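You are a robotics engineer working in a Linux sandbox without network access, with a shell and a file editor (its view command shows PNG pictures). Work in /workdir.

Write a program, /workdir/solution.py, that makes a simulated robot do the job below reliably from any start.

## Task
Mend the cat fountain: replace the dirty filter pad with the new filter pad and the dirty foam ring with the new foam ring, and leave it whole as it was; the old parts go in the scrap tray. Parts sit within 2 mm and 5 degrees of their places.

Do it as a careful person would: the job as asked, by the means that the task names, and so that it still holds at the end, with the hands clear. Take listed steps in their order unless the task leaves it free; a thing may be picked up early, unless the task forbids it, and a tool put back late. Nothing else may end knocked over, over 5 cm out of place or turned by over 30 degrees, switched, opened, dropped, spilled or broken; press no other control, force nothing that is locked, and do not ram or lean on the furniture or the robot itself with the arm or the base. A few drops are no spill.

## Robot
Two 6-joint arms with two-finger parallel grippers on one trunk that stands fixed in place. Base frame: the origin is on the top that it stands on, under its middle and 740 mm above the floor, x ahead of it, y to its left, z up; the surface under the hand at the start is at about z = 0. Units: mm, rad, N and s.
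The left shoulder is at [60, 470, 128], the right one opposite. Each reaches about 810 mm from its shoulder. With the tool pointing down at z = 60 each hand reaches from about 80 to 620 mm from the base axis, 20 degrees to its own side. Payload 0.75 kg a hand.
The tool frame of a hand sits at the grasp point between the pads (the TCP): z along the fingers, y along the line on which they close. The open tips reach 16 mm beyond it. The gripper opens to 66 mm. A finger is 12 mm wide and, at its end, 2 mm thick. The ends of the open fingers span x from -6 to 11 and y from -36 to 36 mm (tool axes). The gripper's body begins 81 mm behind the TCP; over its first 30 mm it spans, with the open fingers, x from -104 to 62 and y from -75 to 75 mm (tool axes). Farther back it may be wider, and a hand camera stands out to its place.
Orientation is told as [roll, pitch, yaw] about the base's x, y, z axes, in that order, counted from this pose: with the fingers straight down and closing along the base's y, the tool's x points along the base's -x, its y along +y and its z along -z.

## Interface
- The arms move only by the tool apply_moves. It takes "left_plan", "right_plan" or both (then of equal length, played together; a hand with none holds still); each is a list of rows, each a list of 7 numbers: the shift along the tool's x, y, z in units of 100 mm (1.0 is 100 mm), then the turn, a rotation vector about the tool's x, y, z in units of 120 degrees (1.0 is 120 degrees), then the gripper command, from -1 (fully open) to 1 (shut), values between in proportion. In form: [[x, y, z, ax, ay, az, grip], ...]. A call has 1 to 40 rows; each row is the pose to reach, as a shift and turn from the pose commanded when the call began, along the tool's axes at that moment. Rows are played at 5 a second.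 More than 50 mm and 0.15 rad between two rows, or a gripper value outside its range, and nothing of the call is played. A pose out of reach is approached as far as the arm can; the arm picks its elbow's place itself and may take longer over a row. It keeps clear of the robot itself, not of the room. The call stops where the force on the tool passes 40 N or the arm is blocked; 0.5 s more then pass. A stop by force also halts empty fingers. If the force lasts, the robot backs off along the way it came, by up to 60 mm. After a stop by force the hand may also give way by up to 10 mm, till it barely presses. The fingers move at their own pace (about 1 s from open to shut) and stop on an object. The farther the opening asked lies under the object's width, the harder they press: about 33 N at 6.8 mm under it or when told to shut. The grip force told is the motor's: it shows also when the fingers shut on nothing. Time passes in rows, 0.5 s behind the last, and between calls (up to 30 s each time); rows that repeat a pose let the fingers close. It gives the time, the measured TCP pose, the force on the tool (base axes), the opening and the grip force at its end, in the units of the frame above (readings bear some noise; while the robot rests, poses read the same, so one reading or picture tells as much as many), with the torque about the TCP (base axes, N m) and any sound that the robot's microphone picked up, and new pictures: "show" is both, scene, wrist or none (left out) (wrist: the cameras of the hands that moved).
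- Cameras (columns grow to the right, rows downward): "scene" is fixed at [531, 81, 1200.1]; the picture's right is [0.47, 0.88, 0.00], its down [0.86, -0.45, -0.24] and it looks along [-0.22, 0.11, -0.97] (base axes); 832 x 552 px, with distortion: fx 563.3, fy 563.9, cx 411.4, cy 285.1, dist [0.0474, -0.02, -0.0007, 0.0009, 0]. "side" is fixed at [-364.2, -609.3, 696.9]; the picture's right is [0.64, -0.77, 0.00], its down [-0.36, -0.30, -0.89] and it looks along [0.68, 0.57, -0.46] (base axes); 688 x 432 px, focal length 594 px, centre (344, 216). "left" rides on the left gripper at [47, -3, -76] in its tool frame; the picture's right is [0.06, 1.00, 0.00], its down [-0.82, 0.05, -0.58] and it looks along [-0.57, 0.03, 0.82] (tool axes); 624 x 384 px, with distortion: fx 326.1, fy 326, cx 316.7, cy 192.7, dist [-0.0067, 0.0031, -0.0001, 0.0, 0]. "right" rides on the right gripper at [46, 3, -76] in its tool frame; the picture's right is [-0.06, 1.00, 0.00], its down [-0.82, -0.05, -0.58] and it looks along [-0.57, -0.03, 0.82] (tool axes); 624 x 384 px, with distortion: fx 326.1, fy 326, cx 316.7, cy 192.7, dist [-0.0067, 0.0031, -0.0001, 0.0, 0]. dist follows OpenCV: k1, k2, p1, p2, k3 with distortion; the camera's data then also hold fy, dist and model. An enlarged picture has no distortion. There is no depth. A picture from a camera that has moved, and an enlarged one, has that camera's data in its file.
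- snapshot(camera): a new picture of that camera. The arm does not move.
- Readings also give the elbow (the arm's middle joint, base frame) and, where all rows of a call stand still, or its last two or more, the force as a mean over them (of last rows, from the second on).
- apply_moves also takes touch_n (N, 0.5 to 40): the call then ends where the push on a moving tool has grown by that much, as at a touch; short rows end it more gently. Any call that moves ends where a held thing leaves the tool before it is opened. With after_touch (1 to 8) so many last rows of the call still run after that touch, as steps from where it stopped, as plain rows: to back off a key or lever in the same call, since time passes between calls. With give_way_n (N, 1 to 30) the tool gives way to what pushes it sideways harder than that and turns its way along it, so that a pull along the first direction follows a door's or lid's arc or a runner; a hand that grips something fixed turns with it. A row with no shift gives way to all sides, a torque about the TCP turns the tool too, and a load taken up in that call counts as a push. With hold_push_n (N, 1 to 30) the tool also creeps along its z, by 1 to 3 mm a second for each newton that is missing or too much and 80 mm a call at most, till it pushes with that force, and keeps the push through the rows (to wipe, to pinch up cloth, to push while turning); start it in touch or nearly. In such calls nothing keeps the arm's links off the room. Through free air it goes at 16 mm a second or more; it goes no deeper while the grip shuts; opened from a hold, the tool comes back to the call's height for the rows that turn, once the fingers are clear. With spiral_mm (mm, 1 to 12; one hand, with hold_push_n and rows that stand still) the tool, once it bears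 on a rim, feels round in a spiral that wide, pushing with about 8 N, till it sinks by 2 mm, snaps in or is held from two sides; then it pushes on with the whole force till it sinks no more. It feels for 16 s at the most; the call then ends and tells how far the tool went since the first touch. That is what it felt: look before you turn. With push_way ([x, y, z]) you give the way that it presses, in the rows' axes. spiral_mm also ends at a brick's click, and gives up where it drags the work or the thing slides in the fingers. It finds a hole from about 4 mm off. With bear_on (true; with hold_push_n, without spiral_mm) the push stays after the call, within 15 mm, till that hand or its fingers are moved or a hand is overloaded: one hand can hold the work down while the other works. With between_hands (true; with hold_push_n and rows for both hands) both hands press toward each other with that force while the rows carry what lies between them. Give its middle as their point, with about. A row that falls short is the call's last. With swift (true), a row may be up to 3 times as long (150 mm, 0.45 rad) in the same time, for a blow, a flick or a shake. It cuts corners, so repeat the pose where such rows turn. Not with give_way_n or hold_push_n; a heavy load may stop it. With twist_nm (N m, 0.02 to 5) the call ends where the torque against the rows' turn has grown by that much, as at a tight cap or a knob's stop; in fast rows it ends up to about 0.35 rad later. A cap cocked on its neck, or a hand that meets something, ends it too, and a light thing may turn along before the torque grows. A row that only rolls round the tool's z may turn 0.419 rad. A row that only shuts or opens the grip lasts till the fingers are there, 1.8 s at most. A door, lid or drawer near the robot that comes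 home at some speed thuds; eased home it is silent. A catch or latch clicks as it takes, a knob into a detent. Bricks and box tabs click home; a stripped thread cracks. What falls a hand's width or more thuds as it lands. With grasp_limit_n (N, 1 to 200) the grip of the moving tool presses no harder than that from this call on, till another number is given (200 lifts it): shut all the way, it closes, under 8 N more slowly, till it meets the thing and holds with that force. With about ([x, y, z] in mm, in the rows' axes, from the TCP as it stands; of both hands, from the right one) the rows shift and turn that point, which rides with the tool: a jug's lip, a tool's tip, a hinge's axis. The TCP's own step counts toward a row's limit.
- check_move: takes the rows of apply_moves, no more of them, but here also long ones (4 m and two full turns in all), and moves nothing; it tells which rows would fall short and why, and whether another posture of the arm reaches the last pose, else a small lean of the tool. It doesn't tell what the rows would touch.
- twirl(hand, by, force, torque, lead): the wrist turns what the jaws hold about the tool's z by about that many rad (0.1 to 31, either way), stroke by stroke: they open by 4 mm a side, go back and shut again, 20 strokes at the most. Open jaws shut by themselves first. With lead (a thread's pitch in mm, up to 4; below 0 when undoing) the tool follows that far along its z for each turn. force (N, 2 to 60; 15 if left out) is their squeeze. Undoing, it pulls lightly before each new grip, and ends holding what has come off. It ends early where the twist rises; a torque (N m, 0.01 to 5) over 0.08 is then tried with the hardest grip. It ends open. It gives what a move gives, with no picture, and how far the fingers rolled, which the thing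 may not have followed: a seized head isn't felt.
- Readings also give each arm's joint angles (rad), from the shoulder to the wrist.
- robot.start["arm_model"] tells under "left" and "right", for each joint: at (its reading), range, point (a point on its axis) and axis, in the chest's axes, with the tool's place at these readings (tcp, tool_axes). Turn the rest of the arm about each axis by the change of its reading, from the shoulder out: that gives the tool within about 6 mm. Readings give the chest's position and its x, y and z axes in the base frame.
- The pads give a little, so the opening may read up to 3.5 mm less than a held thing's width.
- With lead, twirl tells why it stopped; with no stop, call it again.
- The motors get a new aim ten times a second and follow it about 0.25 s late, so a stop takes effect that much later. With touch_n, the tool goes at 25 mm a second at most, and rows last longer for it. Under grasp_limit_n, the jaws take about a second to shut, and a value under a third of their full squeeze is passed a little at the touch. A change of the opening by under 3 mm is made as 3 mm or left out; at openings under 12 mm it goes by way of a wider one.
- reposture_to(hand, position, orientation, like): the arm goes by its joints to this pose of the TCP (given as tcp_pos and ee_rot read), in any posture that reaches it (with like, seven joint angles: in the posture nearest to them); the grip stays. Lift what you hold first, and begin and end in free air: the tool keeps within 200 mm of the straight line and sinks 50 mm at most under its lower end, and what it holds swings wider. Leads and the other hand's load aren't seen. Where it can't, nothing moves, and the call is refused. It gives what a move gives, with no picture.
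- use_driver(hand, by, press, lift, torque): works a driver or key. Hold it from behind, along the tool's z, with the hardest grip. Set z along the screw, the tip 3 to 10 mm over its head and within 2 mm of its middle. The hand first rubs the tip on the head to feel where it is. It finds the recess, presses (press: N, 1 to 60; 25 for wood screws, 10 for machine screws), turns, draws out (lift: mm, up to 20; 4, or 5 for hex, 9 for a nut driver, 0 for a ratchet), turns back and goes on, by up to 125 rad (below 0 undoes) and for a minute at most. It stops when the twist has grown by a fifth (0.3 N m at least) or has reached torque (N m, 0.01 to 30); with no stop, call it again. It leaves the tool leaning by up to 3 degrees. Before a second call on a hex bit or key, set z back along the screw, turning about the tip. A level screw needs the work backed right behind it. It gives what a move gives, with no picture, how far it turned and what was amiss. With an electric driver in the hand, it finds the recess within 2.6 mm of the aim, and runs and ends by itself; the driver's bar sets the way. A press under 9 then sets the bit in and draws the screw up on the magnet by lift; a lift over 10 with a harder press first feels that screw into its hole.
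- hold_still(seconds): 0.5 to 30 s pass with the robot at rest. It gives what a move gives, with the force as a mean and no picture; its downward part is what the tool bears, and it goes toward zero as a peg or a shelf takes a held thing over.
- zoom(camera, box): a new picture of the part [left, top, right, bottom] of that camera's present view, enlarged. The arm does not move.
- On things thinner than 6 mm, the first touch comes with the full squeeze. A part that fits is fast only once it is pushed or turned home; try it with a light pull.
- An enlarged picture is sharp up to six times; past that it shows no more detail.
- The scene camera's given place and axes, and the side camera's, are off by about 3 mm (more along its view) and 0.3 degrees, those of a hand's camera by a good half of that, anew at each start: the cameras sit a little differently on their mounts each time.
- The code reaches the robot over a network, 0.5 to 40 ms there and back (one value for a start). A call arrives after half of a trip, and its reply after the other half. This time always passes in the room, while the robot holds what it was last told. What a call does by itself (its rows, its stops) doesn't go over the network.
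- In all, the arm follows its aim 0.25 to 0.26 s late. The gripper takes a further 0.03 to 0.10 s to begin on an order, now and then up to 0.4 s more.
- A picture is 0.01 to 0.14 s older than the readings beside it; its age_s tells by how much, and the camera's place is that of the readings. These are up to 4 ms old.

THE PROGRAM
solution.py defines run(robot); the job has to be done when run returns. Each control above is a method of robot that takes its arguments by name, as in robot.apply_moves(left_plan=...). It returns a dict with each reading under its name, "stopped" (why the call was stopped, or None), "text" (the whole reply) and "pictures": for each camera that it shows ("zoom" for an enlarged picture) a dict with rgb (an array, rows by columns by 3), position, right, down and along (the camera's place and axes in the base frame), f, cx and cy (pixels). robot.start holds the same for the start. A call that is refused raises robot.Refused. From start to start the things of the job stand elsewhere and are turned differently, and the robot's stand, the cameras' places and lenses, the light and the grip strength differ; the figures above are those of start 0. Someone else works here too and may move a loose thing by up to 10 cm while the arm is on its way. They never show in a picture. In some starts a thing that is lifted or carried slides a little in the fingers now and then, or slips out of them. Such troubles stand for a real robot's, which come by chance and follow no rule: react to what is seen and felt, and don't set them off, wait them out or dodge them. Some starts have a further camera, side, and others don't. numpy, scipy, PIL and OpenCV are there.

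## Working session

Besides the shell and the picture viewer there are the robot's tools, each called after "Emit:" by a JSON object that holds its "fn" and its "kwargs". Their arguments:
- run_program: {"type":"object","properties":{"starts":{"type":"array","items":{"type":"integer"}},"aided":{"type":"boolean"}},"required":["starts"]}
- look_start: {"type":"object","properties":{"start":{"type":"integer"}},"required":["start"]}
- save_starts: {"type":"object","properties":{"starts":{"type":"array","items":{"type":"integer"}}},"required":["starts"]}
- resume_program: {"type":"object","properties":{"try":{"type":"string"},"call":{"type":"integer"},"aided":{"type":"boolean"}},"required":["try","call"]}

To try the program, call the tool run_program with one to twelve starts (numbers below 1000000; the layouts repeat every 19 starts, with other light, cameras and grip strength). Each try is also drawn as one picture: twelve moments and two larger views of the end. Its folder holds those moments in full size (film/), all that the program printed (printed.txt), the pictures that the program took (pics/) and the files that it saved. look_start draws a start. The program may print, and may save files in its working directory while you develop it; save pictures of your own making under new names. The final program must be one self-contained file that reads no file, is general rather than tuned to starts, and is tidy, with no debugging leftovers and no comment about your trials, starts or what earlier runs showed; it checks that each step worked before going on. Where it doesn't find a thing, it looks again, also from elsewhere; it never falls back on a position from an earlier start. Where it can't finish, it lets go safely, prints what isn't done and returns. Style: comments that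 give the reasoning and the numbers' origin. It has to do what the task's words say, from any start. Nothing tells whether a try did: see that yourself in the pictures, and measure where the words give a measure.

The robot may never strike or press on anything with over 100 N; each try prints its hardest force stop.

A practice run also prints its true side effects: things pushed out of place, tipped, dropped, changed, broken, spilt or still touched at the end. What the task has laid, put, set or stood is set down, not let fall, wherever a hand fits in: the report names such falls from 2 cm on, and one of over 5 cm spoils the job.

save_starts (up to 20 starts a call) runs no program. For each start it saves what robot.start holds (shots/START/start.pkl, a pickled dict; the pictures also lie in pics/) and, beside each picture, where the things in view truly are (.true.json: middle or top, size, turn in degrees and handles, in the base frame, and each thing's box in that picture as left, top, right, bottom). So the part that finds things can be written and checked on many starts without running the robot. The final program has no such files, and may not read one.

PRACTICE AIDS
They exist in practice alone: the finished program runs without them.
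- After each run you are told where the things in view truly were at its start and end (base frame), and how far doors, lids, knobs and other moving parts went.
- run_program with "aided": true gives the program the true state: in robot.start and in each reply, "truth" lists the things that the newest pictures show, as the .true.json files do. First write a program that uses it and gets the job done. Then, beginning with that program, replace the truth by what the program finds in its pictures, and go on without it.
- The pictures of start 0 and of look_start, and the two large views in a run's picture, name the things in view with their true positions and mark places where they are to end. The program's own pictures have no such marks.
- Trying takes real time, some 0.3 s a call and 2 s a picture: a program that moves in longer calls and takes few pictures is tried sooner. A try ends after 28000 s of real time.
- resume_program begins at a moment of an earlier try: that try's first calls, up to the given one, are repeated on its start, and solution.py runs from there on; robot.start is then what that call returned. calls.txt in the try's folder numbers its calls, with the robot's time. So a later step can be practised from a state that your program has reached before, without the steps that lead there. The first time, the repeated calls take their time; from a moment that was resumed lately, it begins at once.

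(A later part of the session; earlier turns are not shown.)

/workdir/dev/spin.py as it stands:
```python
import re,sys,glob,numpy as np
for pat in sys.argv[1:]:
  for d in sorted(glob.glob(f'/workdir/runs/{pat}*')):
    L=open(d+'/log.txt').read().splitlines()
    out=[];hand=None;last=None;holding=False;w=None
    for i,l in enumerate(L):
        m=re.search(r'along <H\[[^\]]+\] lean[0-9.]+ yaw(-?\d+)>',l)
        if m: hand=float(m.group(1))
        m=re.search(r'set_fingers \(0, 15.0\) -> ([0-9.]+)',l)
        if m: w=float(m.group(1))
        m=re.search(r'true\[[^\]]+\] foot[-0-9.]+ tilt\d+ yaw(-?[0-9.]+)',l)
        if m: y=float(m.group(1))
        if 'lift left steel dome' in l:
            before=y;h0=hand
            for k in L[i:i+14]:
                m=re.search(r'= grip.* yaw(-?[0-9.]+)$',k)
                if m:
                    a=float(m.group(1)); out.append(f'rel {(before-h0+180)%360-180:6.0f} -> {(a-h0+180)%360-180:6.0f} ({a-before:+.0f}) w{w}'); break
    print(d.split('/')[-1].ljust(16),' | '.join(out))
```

Emit:
{"fn": "run_program", "kwargs": {"starts": [610001,610002,610003,610004,610005,610006,610007,610008,610009,610010,610011,610012], "aided": true}}

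```text
start 610001: the program ran to its end; ended at 1011 s after 761 calls; force stops 0; side effects: none; picture: runs/057_start610001/film.png
truly, at the start (base frame, mm): cat fountain bowl middle [228.0, 254.0, 69.0], turned -104.0 degrees; foam ring middle [393.0, 370.0, 13.0], turned 172.0 degrees; filter pad middle [403.0, 569.0, 11.0], turned 24.0 degrees; steel dome middle [228.0, 254.0, 98.0], turned -104.0 degrees; flower spout middle [228.0, 254.0, 139.0], turned -104.0 degrees; scrap tray top [440.0, -120.0, 4.0], turned -90.0 degrees; leaflet middle [604.0, 230.0, 133.0], turned -90.0 degrees
truly, at the end (base frame, mm): cat fountain bowl middle [228.0, 254.0, 69.0], turned -104.0 degrees; foam ring middle [228.0, 254.0, 30.0], turned 156.0 degrees; filter pad middle [228.0, 255.0, 78.0], turned -45.0 degrees; steel dome middle [228.0, 254.0, 98.0], turned -104.0 degrees; flower spout middle [229.0, 254.0, 139.0], turned -105.0 degrees; dirty filter pad middle [440.0, -159.0, 15.0], turned -169.0 degrees; dirty foam ring middle [436.0, -52.0, 17.0], turned -107.0 degrees; scrap tray top [440.0, -120.0, 4.0], turned -90.0 degrees
The fountain is mended.
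calls 761 time 1011 cpu 44

start 610002: the program ran to its end; ended at 1067 s after 762 calls; force stops 0; side effects: none; picture: runs/057_start610002/film.png
truly, at the start (base frame, mm): cat fountain bowl middle [319.0, 123.0, 69.0], turned -95.0 degrees; foam ring middle [400.0, 486.0, 13.0], turned 118.0 degrees; filter pad middle [224.0, 337.0, 11.0], turned -122.0 degrees; steel dome middle [319.0, 123.0, 98.0], turned -95.0 degrees; flower spout middle [319.0, 123.0, 139.0], turned -95.0 degrees; scrap tray top [440.0, -120.0, 4.0], turned -90.0 degrees; leaflet middle [582.0, 256.0, 133.0], turned -95.0 degrees
truly, at the end (base frame, mm): cat fountain bowl middle [319.0, 123.0, 69.0], turned -95.0 degrees; foam ring middle [319.0, 123.0, 30.0], turned 62.0 degrees; filter pad middle [319.0, 122.0, 78.0], turned -155.0 degrees; steel dome middle [318.0, 123.0, 98.0], turned -93.0 degrees; flower spout middle [318.0, 123.0, 139.0], turned -95.0 degrees; dirty filter pad middle [441.0, -161.0, 15.0], turned -157.0 degrees; dirty foam ring middle [440.0, -52.0, 17.0], turned -95.0 degrees; scrap tray top [440.0, -120.0, 4.0], turned -90.0 degrees
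The fountain is mended.
calls 762 time 1067 cpu 46

start 610003: the program ran to its end; ended at 1040 s after 760 calls; force stops 0; side effects: none; picture: runs/057_start610003/film.png
truly, at the start (base frame, mm): cat fountain bowl middle [197.0, 166.0, 69.0], turned -74.0 degrees; foam ring middle [367.0, 202.0, 13.0], turned -47.0 degrees; filter pad middle [362.0, 439.0, 11.0], turned -50.0 degrees; steel dome middle [197.0, 166.0, 98.0], turned -74.0 degrees; flower spout middle [197.0, 166.0, 139.0], turned -74.0 degrees; scrap tray top [440.0, -120.0, 4.0], turned -90.0 degrees; leaflet middle [581.0, 261.0, 133.0], turned -89.0 degrees
truly, at the end (base frame, mm): cat fountain bowl middle [196.0, 166.0, 69.0], turned -74.0 degrees; foam ring middle [196.0, 167.0, 30.0], turned -12.0 degrees; filter pad middle [197.0, 166.0, 78.0], turned -134.0 degrees; steel dome middle [197.0, 167.0, 98.0], turned -74.0 degrees; flower spout middle [196.0, 167.0, 139.0], turned -74.0 degrees; dirty filter pad middle [440.0, -160.0, 15.0], turned -124.0 degrees; dirty foam ring middle [438.0, -55.0, 17.0], turned -63.0 degrees; scrap tray top [440.0, -120.0, 4.0], turned -90.0 degrees
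The fountain is mended.
calls 760 time 1040 cpu 48

start 610004: the program ran to its end; ended at 1031 s after 770 calls; force stops 0; side effects: none; picture: runs/057_start610004/film.png
truly, at the start (base frame, mm): cat fountain bowl middle [363.0, 114.0, 69.0], turned -86.0 degrees; foam ring middle [202.0, 250.0, 13.0], turned -95.0 degrees; filter pad middle [241.0, 419.0, 11.0], turned 15.0 degrees; steel dome middle [363.0, 114.0, 98.0], turned -86.0 degrees; flower spout middle [363.0, 114.0, 139.0], turned -86.0 degrees; scrap tray top [440.0, -120.0, 4.0], turned -90.0 degrees; leaflet middle [586.0, 248.0, 133.0], turned -87.0 degrees
truly, at the end (base frame, mm): cat fountain bowl middle [364.0, 112.0, 69.0], turned -86.0 degrees; foam ring middle [364.0, 112.0, 30.0], turned -89.0 degrees; filter pad middle [364.0, 113.0, 78.0], turned -26.0 degrees; steel dome middle [364.0, 112.0, 98.0], turned -86.0 degrees; flower spout middle [364.0, 113.0, 139.0], turned -86.0 degrees; dirty filter pad middle [440.0, -160.0, 15.0], turned -152.0 degrees; dirty foam ring middle [458.0, -55.0, 17.0], turned -98.0 degrees; scrap tray top [440.0, -120.0, 4.0], turned -90.0 degrees
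The fountain is mended.
calls 770 time 1031 cpu 48

start 610005: the program ran to its end; ended at 1088 s after 770 calls; force stops 0; side effects: none; picture: runs/057_start610005/film.png
truly, at the start (base frame, mm): cat fountain bowl middle [183.0, 144.0, 69.0], turned -117.0 degrees; foam ring middle [345.0, 196.0, 13.0], turned 13.0 degrees; filter pad middle [379.0, 436.0, 11.0], turned 136.0 degrees; steel dome middle [183.0, 144.0, 98.0], turned -117.0 degrees; flower spout middle [183.0, 144.0, 139.0], turned -117.0 degrees; scrap tray top [440.0, -120.0, 4.0], turned -90.0 degrees
truly, at the end (base frame, mm): cat fountain bowl middle [183.0, 144.0, 69.0], turned -117.0 degrees; foam ring middle [184.0, 143.0, 30.0], turned 36.0 degrees; filter pad middle [183.0, 143.0, 78.0], turned 63.0 degrees; steel dome middle [183.0, 143.0, 98.0], turned -119.0 degrees; flower spout middle [183.0, 144.0, 139.0], turned -117.0 degrees; dirty filter pad middle [439.0, -160.0, 15.0], turned -163.0 degrees; dirty foam ring middle [439.0, -52.0, 17.0], turned -101.0 degrees; scrap tray top [440.0, -120.0, 4.0], turned -90.0 degrees
The fountain is mended.
calls 770 time 1087 cpu 46

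start 610006: the program ran to its end; ended at 1060 s after 762 calls; force stops 0; side effects: none; picture: runs/057_start610006/film.png
truly, at the start (base frame, mm): cat fountain bowl middle [251.0, 158.0, 69.0], turned -73.0 degrees; foam ring middle [412.0, 284.0, 13.0], turned -31.0 degrees; filter pad middle [293.0, 468.0, 11.0], turned 32.0 degrees; steel dome middle [251.0, 158.0, 98.0], turned -73.0 degrees; flower spout middle [251.0, 158.0, 139.0], turned -73.0 degrees; scrap tray top [440.0, -120.0, 4.0], turned -90.0 degrees; leaflet middle [590.0, 307.0, 133.0], turned -86.0 degrees
truly, at the end (base frame, mm): cat fountain bowl middle [251.0, 157.0, 69.0], turned -73.0 degrees; foam ring middle [252.0, 157.0, 30.0], turned -74.0 degrees; filter pad middle [252.0, 157.0, 78.0], turned -13.0 degrees; steel dome middle [251.0, 158.0, 98.0], turned -72.0 degrees; flower spout middle [251.0, 158.0, 139.0], turned -73.0 degrees; dirty filter pad middle [441.0, -160.0, 15.0], turned -130.0 degrees; dirty foam ring middle [438.0, -52.0, 17.0], turned -69.0 degrees; scrap tray top [440.0, -120.0, 4.0], turned -90.0 degrees
The fountain is mended.
calls 762 time 1060 cpu 47

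start 610007: the program ran to its end; ended at 1061 s after 766 calls; force stops 0; side effects: none; picture: runs/057_start610007/film.png
truly, at the start (base frame, mm): cat fountain bowl middle [111.0, 142.0, 69.0], turned -90.0 degrees; foam ring middle [296.0, 122.0, 13.0], turned 169.0 degrees; filter pad middle [225.0, 388.0, 11.0], turned -109.0 degrees; steel dome middle [111.0, 142.0, 98.0], turned -90.0 degrees; flower spout middle [111.0, 142.0, 139.0], turned -90.0 degrees; scrap tray top [340.0, -120.0, 4.0], turned -90.0 degrees; leaflet middle [486.0, 259.0, 133.0], turned -91.0 degrees
truly, at the end (base frame, mm): cat fountain bowl middle [111.0, 142.0, 69.0], turned -90.0 degrees; foam ring middle [110.0, 142.0, 30.0], turned -177.0 degrees; filter pad middle [111.0, 141.0, 78.0], turned -149.0 degrees; steel dome middle [110.0, 143.0, 98.0], turned -89.0 degrees; flower spout middle [110.0, 143.0, 139.0], turned -89.0 degrees; dirty filter pad middle [340.0, -160.0, 15.0], turned -129.0 degrees; dirty foam ring middle [339.0, -54.0, 17.0], turned -71.0 degrees; scrap tray top [340.0, -120.0, 4.0], turned -90.0 degrees
The fountain is mended.
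calls 766 time 1060 cpu 47

start 610008: the program ran to its end; ended at 1001 s after 730 calls; force stops 0; side effects: none; picture: runs/057_start610008/film.png
truly, at the start (base frame, mm): cat fountain bowl middle [194.0, 215.0, 69.0], turned -79.0 degrees; foam ring middle [444.0, 179.0, 13.0], turned -128.0 degrees; filter pad middle [344.0, 414.0, 11.0], turned 89.0 degrees; steel dome middle [194.0, 215.0, 98.0], turned -79.0 degrees; flower spout middle [194.0, 215.0, 139.0], turned -79.0 degrees; scrap tray top [440.0, -120.0, 4.0], turned -90.0 degrees; leaflet middle [597.0, 257.0, 133.0], turned -90.0 degrees
truly, at the end (base frame, mm): cat fountain bowl middle [194.0, 215.0, 69.0], turned -79.0 degrees; foam ring middle [193.0, 215.0, 30.0], turned -152.0 degrees; filter pad middle [194.0, 215.0, 78.0], turned 41.0 degrees; steel dome middle [194.0, 215.0, 98.0], turned -79.0 degrees; flower spout middle [194.0, 215.0, 139.0], turned -78.0 degrees; dirty filter pad middle [442.0, -163.0, 15.0], turned -132.0 degrees; dirty foam ring middle [441.0, -50.0, 17.0], turned -71.0 degrees; scrap tray top [440.0, -120.0, 4.0], turned -90.0 degrees
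The fountain is mended.
calls 730 time 1000 cpu 48

start 610009: the program ran to its end; ended at 1020 s after 770 calls; force stops 0; side effects: none; picture: runs/057_start610009/film.png
truly, at the start (base frame, mm): cat fountain bowl middle [185.0, 95.0, 69.0], turned -90.0 degrees; foam ring middle [213.0, 261.0, 13.0], turned -168.0 degrees; filter pad middle [283.0, 533.0, 11.0], turned 51.0 degrees; steel dome middle [185.0, 95.0, 98.0], turned -90.0 degrees; flower spout middle [185.0, 95.0, 139.0], turned -90.0 degrees; scrap tray top [390.0, -120.0, 4.0], turned -90.0 degrees; leaflet middle [540.0, 243.0, 133.0], turned -91.0 degrees
truly, at the end (base frame, mm): cat fountain bowl middle [185.0, 95.0, 69.0], turned -90.0 degrees; foam ring middle [184.0, 94.0, 30.0], turned 176.0 degrees; filter pad middle [184.0, 95.0, 78.0], turned -31.0 degrees; steel dome middle [184.0, 95.0, 98.0], turned -91.0 degrees; flower spout middle [184.0, 95.0, 139.0], turned -90.0 degrees; dirty filter pad middle [390.0, -160.0, 15.0], turned -127.0 degrees; dirty foam ring middle [390.0, -52.0, 17.0], turned -76.0 degrees; scrap tray top [390.0, -120.0, 4.0], turned -90.0 degrees
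The fountain is mended.
calls 770 time 1020 cpu 47

start 610010: the program ran to its end; ended at 1069 s after 763 calls; force stops 0; side effects: none; picture: runs/057_start610010/film.png
truly, at the start (base frame, mm): cat fountain bowl middle [204.0, 108.0, 69.0], turned -132.0 degrees; foam ring middle [283.0, 321.0, 13.0], turned 37.0 degrees; filter pad middle [266.0, 460.0, 11.0], turned -15.0 degrees; steel dome middle [204.0, 108.0, 98.0], turned -132.0 degrees; flower spout middle [204.0, 108.0, 139.0], turned -132.0 degrees; scrap tray top [440.0, -120.0, 4.0], turned -90.0 degrees; leaflet middle [568.0, 251.0, 133.0], turned -89.0 degrees
truly, at the end (base frame, mm): cat fountain bowl middle [204.0, 108.0, 69.0], turned -132.0 degrees; foam ring middle [204.0, 107.0, 30.0], turned 6.0 degrees; filter pad middle [204.0, 108.0, 78.0], turned -72.0 degrees; steel dome middle [204.0, 107.0, 98.0], turned -136.0 degrees; flower spout middle [204.0, 108.0, 139.0], turned -132.0 degrees; dirty filter pad middle [440.0, -161.0, 15.0], turned 179.0 degrees; dirty foam ring middle [439.0, -47.0, 17.0], turned -117.0 degrees; scrap tray top [440.0, -120.0, 4.0], turned -90.0 degrees
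The fountain is mended.
calls 763 time 1069 cpu 52

start 610011: the program ran to its end; ended at 1101 s after 802 calls; force stops 0; side effects: none; picture: runs/057_start610011/film.png
truly, at the start (base frame, mm): cat fountain bowl middle [185.0, 147.0, 69.0], turned -128.0 degrees; foam ring middle [340.0, 348.0, 13.0], turned 113.0 degrees; filter pad middle [401.0, 580.0, 11.0], turned 166.0 degrees; steel dome middle [185.0, 147.0, 98.0], turned -128.0 degrees; flower spout middle [185.0, 147.0, 139.0], turned -128.0 degrees; scrap tray top [440.0, -120.0, 4.0], turned -90.0 degrees; leaflet middle [604.0, 230.0, 133.0], turned -90.0 degrees
truly, at the end (base frame, mm): cat fountain bowl middle [185.0, 147.0, 69.0], turned -128.0 degrees; foam ring middle [184.0, 147.0, 30.0], turned 56.0 degrees; filter pad middle [185.0, 146.0, 78.0], turned 52.0 degrees; steel dome middle [185.0, 147.0, 98.0], turned -128.0 degrees; flower spout middle [185.0, 146.0, 139.0], turned -127.0 degrees; dirty filter pad middle [439.0, -162.0, 15.0], turned -175.0 degrees; dirty foam ring middle [440.0, -46.0, 17.0], turned -112.0 degrees; scrap tray top [440.0, -120.0, 4.0], turned -90.0 degrees
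The fountain is mended.
calls 802 time 1100 cpu 44

start 610012: the program ran to its end; ended at 1227 s after 888 calls; force stops 0; side effects: none; picture: runs/057_start610012/film.png
truly, at the start (base frame, mm): cat fountain bowl middle [273.0, 128.0, 69.0], turned -93.0 degrees; foam ring middle [364.0, 323.0, 13.0], turned 156.0 degrees; filter pad middle [301.0, 555.0, 11.0], turned 76.0 degrees; steel dome middle [273.0, 128.0, 98.0], turned -93.0 degrees; flower spout middle [273.0, 128.0, 139.0], turned -93.0 degrees; scrap tray top [440.0, -120.0, 4.0], turned -90.0 degrees; leaflet middle [604.0, 230.0, 133.0], turned -90.0 degrees
truly, at the end (base frame, mm): cat fountain bowl middle [273.0, 128.0, 69.0], turned -93.0 degrees; foam ring middle [273.0, 128.0, 30.0], turned 110.0 degrees; filter pad middle [273.0, 127.0, 78.0], turned 27.0 degrees; steel dome middle [274.0, 128.0, 98.0], turned -94.0 degrees; flower spout middle [274.0, 127.0, 139.0], turned -92.0 degrees; dirty filter pad middle [436.0, -156.0, 15.0], turned -151.0 degrees; dirty foam ring middle [440.0, -53.0, 17.0], turned -90.0 degrees; scrap tray top [440.0, -120.0, 4.0], turned -90.0 degrees
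The fountain is mended.
calls 888 time 1226 cpu 59
```

```bash
cd /workdir && dev/ev 057 6 | head -80; python3 dev/spin.py 057 | head -30; wc -l src/*.py; awk 'length>120' src/*.py | head
```

```text
== 057_start610001 calls 761 time 1011 cpu 44
337 TRUTH pump cage [227. 254. 37.] -103.0 -> [229. 254. 38.] -103.0 tilt 0
489 TRUTH pump cage [319. 121. 25.] -120.0 -> [321. 122. 25.] -120.0 tilt 0
541 TRUTH filter holder [235. 667. 17.] -3.0 -> [273. 745. 17.] -3.0 tilt 0
542 !! pick Setback the filter holder is no longer there
== 057_start610002 calls 762 time 1067 cpu 46
233 TRUTH dirty filter pad [165. -14. 11.] -119.0 -> [167. -14. 11.] -119.0 tilt 0
350 TRUTH pump cage [319. 123. 37.] -95.0 -> [318. 122. 37.] -92.0 tilt 0
== 057_start610003 calls 760 time 1040 cpu 48
46 add False [<[362.37 438.51 2.7] tilt0.5 yaw11.1> share0.93 n499] label13 cost36 n7 place[364.85 436.79]
== 057_start610004 calls 770 time 1031 cpu 48
282 TRUTH cat fountain bowl [363. 114. 69.] -86.0 -> [364. 112. 69.] -86.0 tilt 0
282 TRUTH filter holder [363. 114. 81.] -86.0 -> [364. 112. 82.] -86.0 tilt 0
329 TRUTH pump cage [364. 112. 37.] -85.0 -> [365. 112. 37.] -94.0 tilt 0
== 057_start610005 calls 770 time 1087 cpu 46
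238 TRUTH dirty filter pad [160. -56. 11.] -127.0 -> [162. -56. 11.] -127.0 tilt 0
== 057_start610006 calls 762 time 1060 cpu 47
335 TRUTH pump cage [251. 157. 37.] -73.0 -> [252. 158. 38.] -73.0 tilt 0
421 TRUTH foam ring [412. 284. 13.] -31.0 -> [433. 343. 13.] -30.0 tilt 0
422 !! pick Setback the new foam ring is no longer there
== 057_start610007 calls 766 time 1060 cpu 47
== 057_start610008 calls 730 time 1000 cpu 48
422 TRUTH foam ring [444. 179. 13.] -128.0 -> [443. 177. 13.] -127.0 tilt 0
== 057_start610009 calls 770 time 1020 cpu 47
337 TRUTH pump cage [185. 94. 37.] -92.0 -> [184. 95. 37.] -97.0 tilt 0
340 TRUTH pump cage [184. 95. 37.] -97.0 -> [186. 95. 37.] -96.0 tilt 0
346 TRUTH pump cage [185. 95. 37.] -96.0 -> [184. 94. 38.] -96.0 tilt 0
596 TRUTH filter pad [283. 533. 11.] 51.0 -> [320. 492. 11.] 51.0 tilt 0
597 !! pick Setback the new filter pad is no longer there
== 057_start610010 calls 763 time 1069 cpu 52
125 TRUTH steel dome [204. 108. 98.] -132.0 -> [204. 107. 98.] -136.0 tilt 0
== 057_start610011 calls 802 time 1100 cpu 44
435 STOPPED stopped in row 7 (left hand): the held thing left the tool
435 !! along Setback the left arm was stopped: stopped in row 7 (left hand): the held thing left the tool
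440 !! check_grip Setback the new foam ring has slipped out
== 057_start610012 calls 888 time 1226 cpu 59
352 TRUTH pump cage [272. 127. 37.] -93.0 -> [274. 128. 37.] -93.0 tilt 0
358 TRUTH pump cage [274. 128. 37.] -93.0 -> [272. 128. 37.] -94.0 tilt 0
359 STOPPED stopped in row 22 (left hand): the held thing left the tool
359 !! along Setback the left arm was stopped: stopped in row 22 (left hand): the held thing left the tool
364 !! check_grip Setback the pump cage has slipped out
682 STOPPED stopped in row 7 (left hand): the held thing left the tool
057_start610001  rel    -68 ->    -68 (+0) w25.7 | rel    -68 ->    -68 (+0) w25.7
057_start610002  rel    -25 ->    -24 (+1) w25.8 | rel    -24 ->    -23 (+1) w25.6
057_start610003  rel    -24 ->    -24 (+0) w25.7 | rel    -23 ->    -23 (+0) w25.7
057_start610004  rel    -23 ->    -23 (+0) w25.6 | rel    -24 ->    -23 (+1) w25.6
057_start610005  rel    -65 ->    -66 (-1) w25.9 | rel    -66 ->    -67 (-1) w25.9
057_start610006  rel    -24 ->    -24 (+0) w25.9 | rel    -25 ->    -24 (+1) w25.5
057_start610007  rel    -24 ->    -23 (+1) w25.7 | rel    -23 ->    -23 (+0) w25.7
057_start610008  rel    -22 ->    -22 (+0) w25.8 | rel    -22 ->    -22 (+0) w25.8
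057_start610009  rel    -20 ->    -21 (-1) w25.7 | rel    -22 ->    -22 (+0) w25.7
057_start610010  rel    -64 ->    -68 (-4) w25.7 | rel    -68 ->    -68 (+0) w25.7
057_start610011  rel    -68 ->    -68 (+0) w25.8 | rel    -68 ->    -68 (+0) w25.8
057_start610012  rel    -21 ->    -21 (+0) w25.8 | rel    -22 ->    -22 (+0) w25.8
   172 src/10_geometry.py
   331 src/30_vision.py
   165 src/35_parts.py
   361 src/40_arm.py
   124 src/50_table.py
   307 src/55_world.py
   573 src/60_job.py
  2033 total
```

```bash
cd /workdir && cat src/10_geometry.py src/30_vision.py
```

```text
"""Mends the cat fountain: a new filter pad and a new foam ring go in, and the dirty ones go to the scrap tray.

From the bottom up, these parts are threaded on the pump's riser tube: foam ring, pump cage, filter holder, filter pad,
steel dome and flower spout. The left arm takes them off one by one, stands the clean ones on free spots of the table
and threads them back together with the new ones. The right arm helps where the left one does not reach, as at the tray.

Things are found by fitting the edges of their known shapes to pictures. The same fits calibrate the arms, whose
readings are several degrees off. Each step is checked by sight or by feel; after a setback the program sees how things
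stand and begins that step again.

Lengths are in mm, angles in rad and forces in N, in the robot's base frame unless noted otherwise.
"""

import contextlib
import copy
import itertools
import math

import cv2
import numpy as np
from scipy.spatial.transform import Rotation

DEG = math.pi / 180
UP = np.array([0.0, 0.0, 1.0])
TOOL_DOWN = np.diag([-1.0, 1.0, -1.0])      # the tool's axes at roll = pitch = yaw = 0


class Setback(Exception):
    """A step did not work out; it is worth looking again and trying anew."""


class NoWay(Setback):
    """The arm cannot get to any of the poses in question."""


class DeadEnd(Exception):
    """The job cannot go on."""


# ---------------------------------------------------------------- geometry

def turn(vector):
    return cv2.Rodrigues(np.asarray(vector, float))[0]


def turn_vector(matrix):
    return Rotation.from_matrix(matrix).as_rotvec()


def turn_about(axis, angle):
    """The turn about x, y or z (0, 1, 2); an array of angles gives an array of turns."""
    matrix = np.zeros(np.shape(angle) + (3, 3))
    a, b = (axis + 1) % 3, (axis + 2) % 3
    matrix[..., axis, axis] = 1
    matrix[..., a, a] = matrix[..., b, b] = np.cos(angle)
    matrix[..., b, a] = np.sin(angle)
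    matrix[..., a, b] = -np.sin(angle)
    return matrix


def turn_x(angle):
    return turn_about(0, angle)


def turn_y(angle):
    return turn_about(1, angle)


def turn_z(angle):
    return turn_about(2, angle)


def turn_between(a, b):
    """The smallest turn that takes the unit vector a to b."""
    axis = np.cross(a, b)
    size = norm(axis)
    if size < 1e-9:
        return np.eye(3) if a @ b > 0 else turn_x(math.pi)
    return turn(axis / size * math.atan2(size, a @ b))


def norm(vector):
    return float(np.linalg.norm(vector))


def wrap(angle, period=2 * math.pi):
    return (angle + period / 2) % period - period / 2


def heading(angle):
    return np.array([math.cos(angle), math.sin(angle), 0.0])


def circle(radius, z, count):
    """Points and tangents of a circle round the z axis."""
    angles = (np.arange(count) + 0.5) * 2 * math.pi / count
    cos, sin = np.cos(angles), np.sin(angles)
    return (np.column_stack([radius * cos, radius * sin, np.full(count, float(z))]),
            np.column_stack([-sin, cos, np.zeros(count)]))


def segment(a, b, count):
    """Points and tangents of the straight edge from a to b."""
    a, b = np.array(a, float), np.array(b, float)
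    return a + np.outer((np.arange(count) + 0.5) / count, b - a), np.tile((b - a) / norm(b - a), (count, 1))


def joined(edges):
    return tuple(np.concatenate(column) for column in zip(*edges))


def repeated(edge, times):
    """An edge and its copies, evenly spread round the z axis."""
    turns = turn_z(np.arange(times) * 2 * math.pi / times)
    return joined([(edge[0] @ R.T, edge[1] @ R.T) for R in turns])


class Pose:
    """A place p and axes R (columns). A part's frame sits in the middle of its foot, with z up its axis."""

    def __init__(self, p=(0, 0, 0), R=None):
        self.p = np.array(p, float)
        self.R = np.eye(3) if R is None else np.array(R, float)

    def __mul__(self, other):
        return Pose(self.p + self.R @ other.p, self.R @ other.R)

    def inverse(self):
        return Pose(-self.R.T @ self.p, self.R.T)

    def carry(self, points):
        return np.asarray(points) @ self.R.T + self.p

    def moved(self, shift):
        return Pose(self.p + shift, self.R)

    def raised(self, height):
        return Pose(self.p + height * UP, self.R)

    def spun(self, angle):
        return Pose(self.p, self.R @ turn_z(angle))

    def at(self, height):
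        """The point of the z axis at this height."""
        return self.p + height * self.R[:, 2]

    @property
    def tilt(self):
        return math.acos(np.clip(self.R[2, 2], -1, 1))

    @property
    def yaw(self):
        level = turn_between(self.R[:, 2], UP) @ self.R
        return math.atan2(level[1, 0], level[0, 0])


def standing(xy, z=0.0, yaw=0.0):
    return Pose([xy[0], xy[1], z], turn_z(yaw))


def between(a, b, t):
    return Pose(a.p + t * (b.p - a.p), turn(t * turn_vector(b.R @ a.R.T)) @ a.R)


def way_length(a, b):
    """From one pose to another; a radian of turn counts as 250 mm."""
    return max(norm(b.p - a.p), 250 * norm(turn_vector(b.R @ a.R.T)))


def apart(a, b):
    """The distance of two points seen from above."""
    return math.hypot(a[0] - b[0], a[1] - b[1])


# ---------------------------------------------------------------- pictures

EDGE_FLOOR = 1.2        # the least step in tone per pixel that counts as an edge; grain stays below it


def is_green(red, green, blue):
    """By this measure the table has about 0.13, and 0.08 where it shines; the floor stays under 0.05."""
    return 2 * green - red - blue > 0.065 * (red + green + blue + 1)


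def white_balance(picture):
    """Gains that undo a camera's cast toward red or blue: the table, which fills much of the picture, has as much of
    the one as of the other."""
    red, green, blue = np.reshape(picture["rgb"], (-1, 3)).T + 1.0
    cast = np.median(np.append((red / blue)[is_green(red, green, blue)], 1))
    return cast ** np.array([-0.5, 0, 0.5])


class View:
    """A picture with its camera. The camera's frame: x to the right, y down, z along the view."""

    def __init__(self, picture, gains=1.0):
        self.rgb = np.clip(np.round(np.multiply(picture["rgb"], gains)), 0, 255).astype(np.uint8, order="C")
        self.height, self.width = self.rgb.shape[:2]
        axes = np.column_stack([picture["right"], picture["down"], picture["along"]])
        self.camera = Pose(picture["position"], Rotation.from_matrix(axes).as_matrix())
        self.focal = np.array([picture["f"], picture.get("fy") or picture["f"]], float)
        self.centre = np.array([picture["cx"], picture["cy"]], float) - 0.5     # arrays count from pixel middles
        dist = picture.get("dist")
        self.dist = np.zeros(5) if dist is None else np.array(dist, float)
        self.hidden = np.zeros((self.height, self.width), np.uint8)     # where the fingers are
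        self.joints = None                                              # a hand's picture: the arm's angles
        # The square root evens out the contrast between dim and bright pictures and patches.
        tone = np.sqrt(self.rgb.astype(np.float32) + 8)
        self.tone = cv2.GaussianBlur(tone * (100 / tone.mean()), (0, 0), 0.8)
        self._edge_maps = None

    def reds(self):
        """The same view with no edges but those round red things. (R - G) / (R + G) is below 0 on the table, and over
        0.3 on the tray even where it shines."""
        red, green, _ = np.dsplit(self.rgb.astype(np.float32) + 5, 3)
        view = copy.copy(self)
        view.tone = cv2.GaussianBlur(np.repeat(100 * np.clip((red - green) / (red + green), 0, 0.3), 3, 2), (0, 0), 0.8)
        view._edge_maps = None
        return view

    def project(self, points):
        local = (np.asarray(points, float) - self.camera.p) @ self.camera.R
        depth = np.maximum(local[..., 2], 1.0)
        x, y = np.clip(local[..., 0] / depth, -1.5, 1.5), np.clip(local[..., 1] / depth, -1.5, 1.5)
        k1, k2, p1, p2, k3 = self.dist
        rr = x * x + y * y
        gain = 1 + rr * (k1 + rr * (k2 + rr * k3))
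        bent = np.stack([x * gain + 2 * p1 * x * y + p2 * (rr + 2 * x * x),
                         y * gain + p1 * (rr + 2 * y * y) + 2 * p2 * x * y], -1)
        return self.centre + self.focal * bent

    def ray(self, pixel):
        """The unit vector through this pixel."""
        bent = ((np.asarray(pixel, float) - self.centre) / self.focal).reshape(1, 1, 2)
        way = self.camera.R @ np.append(cv2.undistortPoints(bent, np.eye(3), self.dist), 1)
        return way / norm(way)

    def scale(self, point):
        """Pixels per mm at this point."""
        return self.focal[0] / max(norm(point - self.camera.p), 1.0)

    def shows(self, pixels, margin=2):
        u, v = pixels[..., 0], pixels[..., 1]
        inside = (u > margin) & (u < self.width - 1 - margin) & (v > margin) & (v < self.height - 1 - margin)
        column = np.clip(u, 0, self.width - 1).astype(int)
        row = np.clip(v, 0, self.height - 1).astype(int)
        return inside & (self.hidden[row, column] == 0)

    @staticmethod
    def sample(image, pixels):
        grid = np.asarray(pixels, np.float32).reshape(-1, pixels.shape[-2], 2)
        values = cv2.remap(image, grid, None, cv2.INTER_LINEAR, borderMode=cv2.BORDER_REPLICATE)
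        return values.reshape(pixels.shape[:-1] + image.shape[2:])

    def edge_maps(self):
        """For 8 directions: near 1 beside an edge that runs across it, near 0 on a plain surface."""
        if self._edge_maps is None:
            dx = cv2.Sobel(self.tone, cv2.CV_32F, 1, 0, scale=1 / 8)
            dy = cv2.Sobel(self.tone, cv2.CV_32F, 0, 1, scale=1 / 8)
            xx, xy, yy = (dx * dx).sum(2), (dx * dy).sum(2), (dy * dy).sum(2)
            power = xx + yy
            knee = max(6 * float(np.median(power)), 2.0)        # most of a picture is plain: the median is grain
            maps = []
            for angle in np.arange(8) * math.pi / 4:
                aligned = ((xx - yy) * math.cos(angle) + 2 * xy * math.sin(angle)) / (power + 1e-6)
                strength = np.maximum(aligned, 0) ** 2 * power / (power + knee)
                strength[self.hidden > 0] = 0
                maps.append(cv2.GaussianBlur(strength.astype(np.float32), (0, 0), 1.2))
            self._edge_maps = np.stack(maps)
        return self._edge_maps


class Shape:
    """A turned body. outline: its section as (radius, height) corners. circles: the edges that show well, as
    (radius, height), or as (radius, height, rounding) for the outer (+) or inner (-) contour of a rounded lip.
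    walls: (radius, from, to) of cylinders whose flanks show. marks: further edges as (points, tangents), which
    come round again after a turn by period, and lie lower by thickness when seen from below."""

    def __init__(self, outline=(), circles=(), walls=(), marks=None, period=None, thickness=0.0):
        self.outline = list(outline)
        self.faces = list(zip(self.outline, self.outline[1:] + self.outline[:1]))
        self.circles, self.walls, self.marks, self.period = list(circles), list(walls), marks, period
        self.thickness = thickness
        self.radius = max((r for r, _ in outline), default=0)
        self.height = max((z for _, z in outline), default=0)
        self.skin = np.concatenate([np.zeros((0, 3))] + [         # points all over it, 4 mm apart
            circle(r, z, math.ceil(r * math.pi / 2) + 1)[0] for a, b in self.faces
            for r, z in np.linspace(a, b, math.ceil(math.dist(a, b) / 4), endpoint=False)])

    def edges(self, eye):
        """Points and tangents of the edges as seen from eye (all in the shape's frame)."""
        edges = [] if self.marks is None else [(self.marks[0] - (eye[2] < 0) * self.thickness * UP, self.marks[1])]
        for radius, z, *rounding in self.circles:
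            points, tangents = circle(radius, z, int(np.clip(3 * radius, 24, 150)))
            if rounding:
                across = np.cross(tangents, eye - points)
                points += rounding[0] * across / np.linalg.norm(across, axis=1, keepdims=True)
            edges.append((points, tangents))
        aside = math.hypot(eye[0], eye[1])
        for radius, low, high in self.walls:
            if aside > 1.5 * radius:
                for side in (1, -1):
                    flank = (radius + 0.02) * heading(math.atan2(eye[1], eye[0]) + side * math.acos(radius / aside))
                    edges.append(segment(flank + low * UP, flank + high * UP, int((high - low) / 2)))
        return joined(edges)

    def hides(self, points, eye):
        """Which points have this body between them and the eye (all in the shape's frame)."""
        way = eye - points
        way = way / np.linalg.norm(way, axis=1, keepdims=True)
        hidden = np.zeros(len(points), bool)
        pp, pw, ww = [(a[:, :2] * b[:, :2]).sum(1) for a, b in ((points, points), (points, way), (way, way))]
        with np.errstate(all="ignore"):
            for (r0, z0), (r1, z1) in self.faces:       # t > 0.8 mm: an edge is not hidden by its own faces
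                if z0 == z1:
                    t = (z0 - points[:, 2]) / way[:, 2]
                    radius = np.sqrt(pp + 2 * t * pw + t * t * ww)
                    hidden |= (t > 0.8) & (radius > min(r0, r1)) & (radius < max(r0, r1))
                elif r0 or r1:
                    slope = (r1 - r0) / (z1 - z0)
                    radius, growth = r0 + slope * (points[:, 2] - z0), slope * way[:, 2]
                    a, b, c = ww - growth ** 2, pw - radius * growth, pp - radius ** 2
                    root = np.sqrt(b * b - a * c)
                    for t in ((-b - root) / a, (-b + root) / a):
                        z = points[:, 2] + t * way[:, 2]
                        hidden |= (t > 0.8) & (z > min(z0, z1)) & (z < max(z0, z1))
        return hidden


class Squeezed(Shape):
    """A soft body, pressed along its y axis to this part of its width."""

    def __init__(self, shape, part):
        super().__init__(shape.outline, shape.circles, shape.walls)
        self.scale = np.array([1, part, 1])

    def edges(self, eye):
        points, tangents = super().edges(eye / self.scale)
        return points * self.scale, tangents * self.scale

    def hides(self, points, eye):
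        return super().hides(points / self.scale, eye / self.scale)


class Sighting:
    """A fitted pose. count: how many edge points were found; share: their part of those in view. weight: the
    inverse covariance of (shift, turn) about the pose, in base axes."""

    def __init__(self, pose, share=0.0, count=0, weight=None):
        self.pose, self.share, self.count, self.weight = pose, share, count, weight

    @property
    def merit(self):
        return self.share ** 2 * self.count


class Model:
    """What is looked for: a rigid group of (shape, pose in the group), and the (shape, pose) that may hide it."""

    def __init__(self, bodies, others=()):
        self.bodies, self.others = list(bodies), list(others)
        self.period = max(shape.period or 0 for shape, _ in self.bodies)
        self.middle = float(np.mean([place.p[2] + shape.height / 2 for shape, place in self.bodies]))

    def visible_edges(self, view, pose):
        edges = []
        for shape, place in self.bodies:
            points, tangents = shape.edges((pose * place).inverse().carry(view.camera.p))
            edges.append((place.carry(points), tangents @ place.R.T))
        points, tangents = joined(edges)
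        keep = view.shows(view.project(pose.carry(points)))
        for shape, place in [(shape, pose * place) for shape, place in self.bodies] + self.others:
            back = place.inverse()
            keep[keep] = ~shape.hides(back.carry(pose.carry(points[keep])), back.carry(view.camera.p))
        return points[keep], tangents[keep]


def pixels_and_normals(view, pose, points, tangents):
    pixels = view.project(pose.carry(points))
    along = view.project(pose.carry(points + 0.1 * tangents)) - pixels
    along /= np.linalg.norm(along, axis=-1, keepdims=True) + 1e-9
    return pixels, np.stack([along[..., 1], -along[..., 0]], -1)


def edge_score(view, pixels, normals):
    """How well the picture's edges lie along each set of pixels (the last but one axis), 0 to 1."""
    kind = np.round(np.arctan2(normals[..., 1], normals[..., 0]) / (math.pi / 8)).astype(int) % 8
    column = np.clip(np.round(pixels[..., 0]), 0, view.width - 1).astype(int)
    row = np.clip(np.round(pixels[..., 1]), 0, view.height - 1).astype(int)
    return view.edge_maps()[kind, row, column].mean(-1)


def edge_candidates(view, pixels, normals, reach):
    """Along each normal: the offsets of the picture's edges and their strengths (0 where there is none)."""
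    steps = np.arange(-reach - 1, reach + 1.01, 0.5)
    line = pixels[:, None] + steps[None, :, None] * normals[:, None]
    profile = view.sample(view.tone, line)
    slope = np.linalg.norm(profile[:, 2:] - profile[:, :-2], axis=2)
    before, middle, after = slope[:, :-2], slope[:, 1:-1], slope[:, 2:]
    offsets = steps[2:-2] + 0.25 * np.clip((before - after) / (before - 2 * middle + after - 1e-6), -1, 1)
    peak = (middle > before) & (middle >= after) & (middle > EDGE_FLOOR) & view.shows(line[:, 2:-2], 1)
    return offsets, np.where(peak, middle, 0)


def spread(across, height, tilt, yaw=10):
    """How far off a guess may be: standard deviations in mm and degrees."""
    return np.array([across, across, height, tilt * DEG, tilt * DEG, yaw * DEG])


def fit(view, model, guess, doubt, blur=4.0):
    """Pulls the model's edges onto the picture's, from a guess that is up to blur pixels off."""
    pose, prior = guess, np.diag(1 / doubt ** 2)
    widths = [blur]
    while widths[-1] > 0.8:
        widths.append(max(widths[-1] * 0.6, 0.8))
    for width in widths + [0.8]:
        points, tangents = model.visible_edges(view, pose)
        if len(points) < 20:
            return Sighting(guess)
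        start, normals = pixels_and_normals(view, pose, points, tangents)
        offsets, strengths = edge_candidates(view, start, normals, math.ceil(2.5 * width) + 1)
        rows = np.arange(len(points))
        for _ in range(4):
            world = pose.carry(points)
            pixels = view.project(world)
            gaps = offsets - ((pixels - start) * normals).sum(1)[:, None]
            best = (np.sqrt(strengths) * np.exp(-0.5 * (gaps / width) ** 2)).argmax(1)
            gap, strength = gaps[rows, best], strengths[rows, best]
            # The errors of neighbouring points go together, so each counts as if it were 2 pixels wide.
            trust = strength / (strength + 2 * EDGE_FLOOR) / (1 + (gap / width) ** 2) ** 2 / 2 ** 2
            slide = np.column_stack([((view.project(world + 0.01 * axis) - pixels) * normals).sum(1) / 0.01
                                     for axis in np.eye(3)])
            jacobian = np.hstack([slide, np.cross(world - pose.p, slide)])
            weight = (jacobian.T * trust) @ jacobian
            away = np.r_[pose.p - guess.p, turn_vector(pose.R @ guess.R.T)]
            step = np.linalg.solve(weight + prior, (jacobian.T * trust) @ gap - prior @ away)
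            pose = Pose(pose.p + step[:3], turn(step[3:]) @ pose.R)
    if not model.period:        # nothing shows a round body's turn
        pose = Pose(pose.p, turn_between(guess.R[:, 2], pose.R[:, 2]) @ guess.R)
    found = (strength > 0) & (np.abs(gap) < 0.9)
    return Sighting(pose, float(found.mean()), int(found.sum()), weight)


def fused(sightings, guess, doubt):
    """The pose that agrees best with all these sightings of it."""
    weight, pull = np.diag(1 / doubt ** 2), np.zeros(6)
    for seen in sightings:
        weight = weight + seen.weight
        pull = pull + seen.weight @ np.r_[seen.pose.p - guess.p, turn_vector(seen.pose.R @ guess.R.T)]
    step = np.linalg.solve(weight, pull)
    return Pose(guess.p + step[:3], turn(step[3:]) @ guess.R)


def best_spin(view, model, pose):
    """The turn about the model's own axis at which its marks lie best on the picture's edges."""
    points, tangents = model.visible_edges(view, pose)
    if not model.period or len(points) < 20:
        return pose
    poses = [pose.spun(angle) for angle in np.linspace(-0.5, 0.5, 31) * model.period]
    return max(poses, key=lambda spun: edge_score(view, *pixels_and_normals(view, spun, points, tangents)))


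def slid(view, model, pose, reach, keep):
    """Slides the model's image by up to reach mm. Gives the best few (score, ray to its middle)."""
    points, tangents = model.visible_edges(view, pose)
    if len(points) < 20:
        return []
    thin = max(1, len(points) // 150)
    pixels, normals = pixels_and_normals(view, pose, points[::thin], tangents[::thin])
    middle = pose.at(model.middle)
    span = reach * view.scale(middle)
    line = np.linspace(-span, span, 2 * int(np.clip(span / 1.5, 1, 40)) + 1)
    shifts = np.stack(np.meshgrid(line, line), -1)
    scores = edge_score(view, pixels + shifts[:, :, None], normals).astype(np.float32)
    scores *= min(1, len(points) / 60)                  # a few points fit anywhere
    peaks = scores >= cv2.dilate(scores, np.ones((5, 5), np.uint8))
    best = sorted(zip(scores[peaks].tolist(), shifts[peaks].tolist()), reverse=True)[:keep]
    return [(score, view.ray(view.project(middle) + shift)) for score, shift in best]


def search(view, model, guess, doubt, reach, depths=(0,), spins=1, tries=3):
    """Looks within reach mm of the guess, at these depths along the view and so many turns about its axis."""
    toward = guess.at(model.middle) - view.camera.p
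    distance, toward = norm(toward), toward / norm(toward)
    found = []
    for depth, spin in itertools.product(depths, np.arange(spins if model.period else 1) / spins):
        pose = guess.moved(depth * toward).spun(wrap(spin, 1) * model.period)
        for score, ray in slid(view, model, pose, reach, tries):
            found.append((score, pose, ray, distance + depth))
    best = Sighting(guess)
    for _, pose, ray, distance in sorted(found, key=lambda item: -item[0])[:tries]:
        starts = [pose.moved((ray - toward) * distance)]
        if doubt[3] > 3 * DEG:                          # the image may as well be off because the camera is askew
            swing = turn_between(toward, ray)
            starts.append(Pose(view.camera.p + swing @ (pose.p - view.camera.p), swing @ pose.R))
        for start in starts:
            best = max(best, fit(view, model, start, doubt), key=lambda seen: seen.merit)
    # Edges that run side by side, like those of a rim, can hold a fit one edge off: shake it along the view.
    for nudge in (0, 0.03, -0.03, 0.06, -0.06):
        if best.count and (nudge == 0 or best.share < 0.9):
            pose = best.pose.moved(np.clip(nudge * distance, -doubt[2], doubt[2]) * toward)
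            best = max(best, fit(view, model, best_spin(view, model, pose), doubt, 2.5), key=lambda seen: seen.merit)
    return best
```

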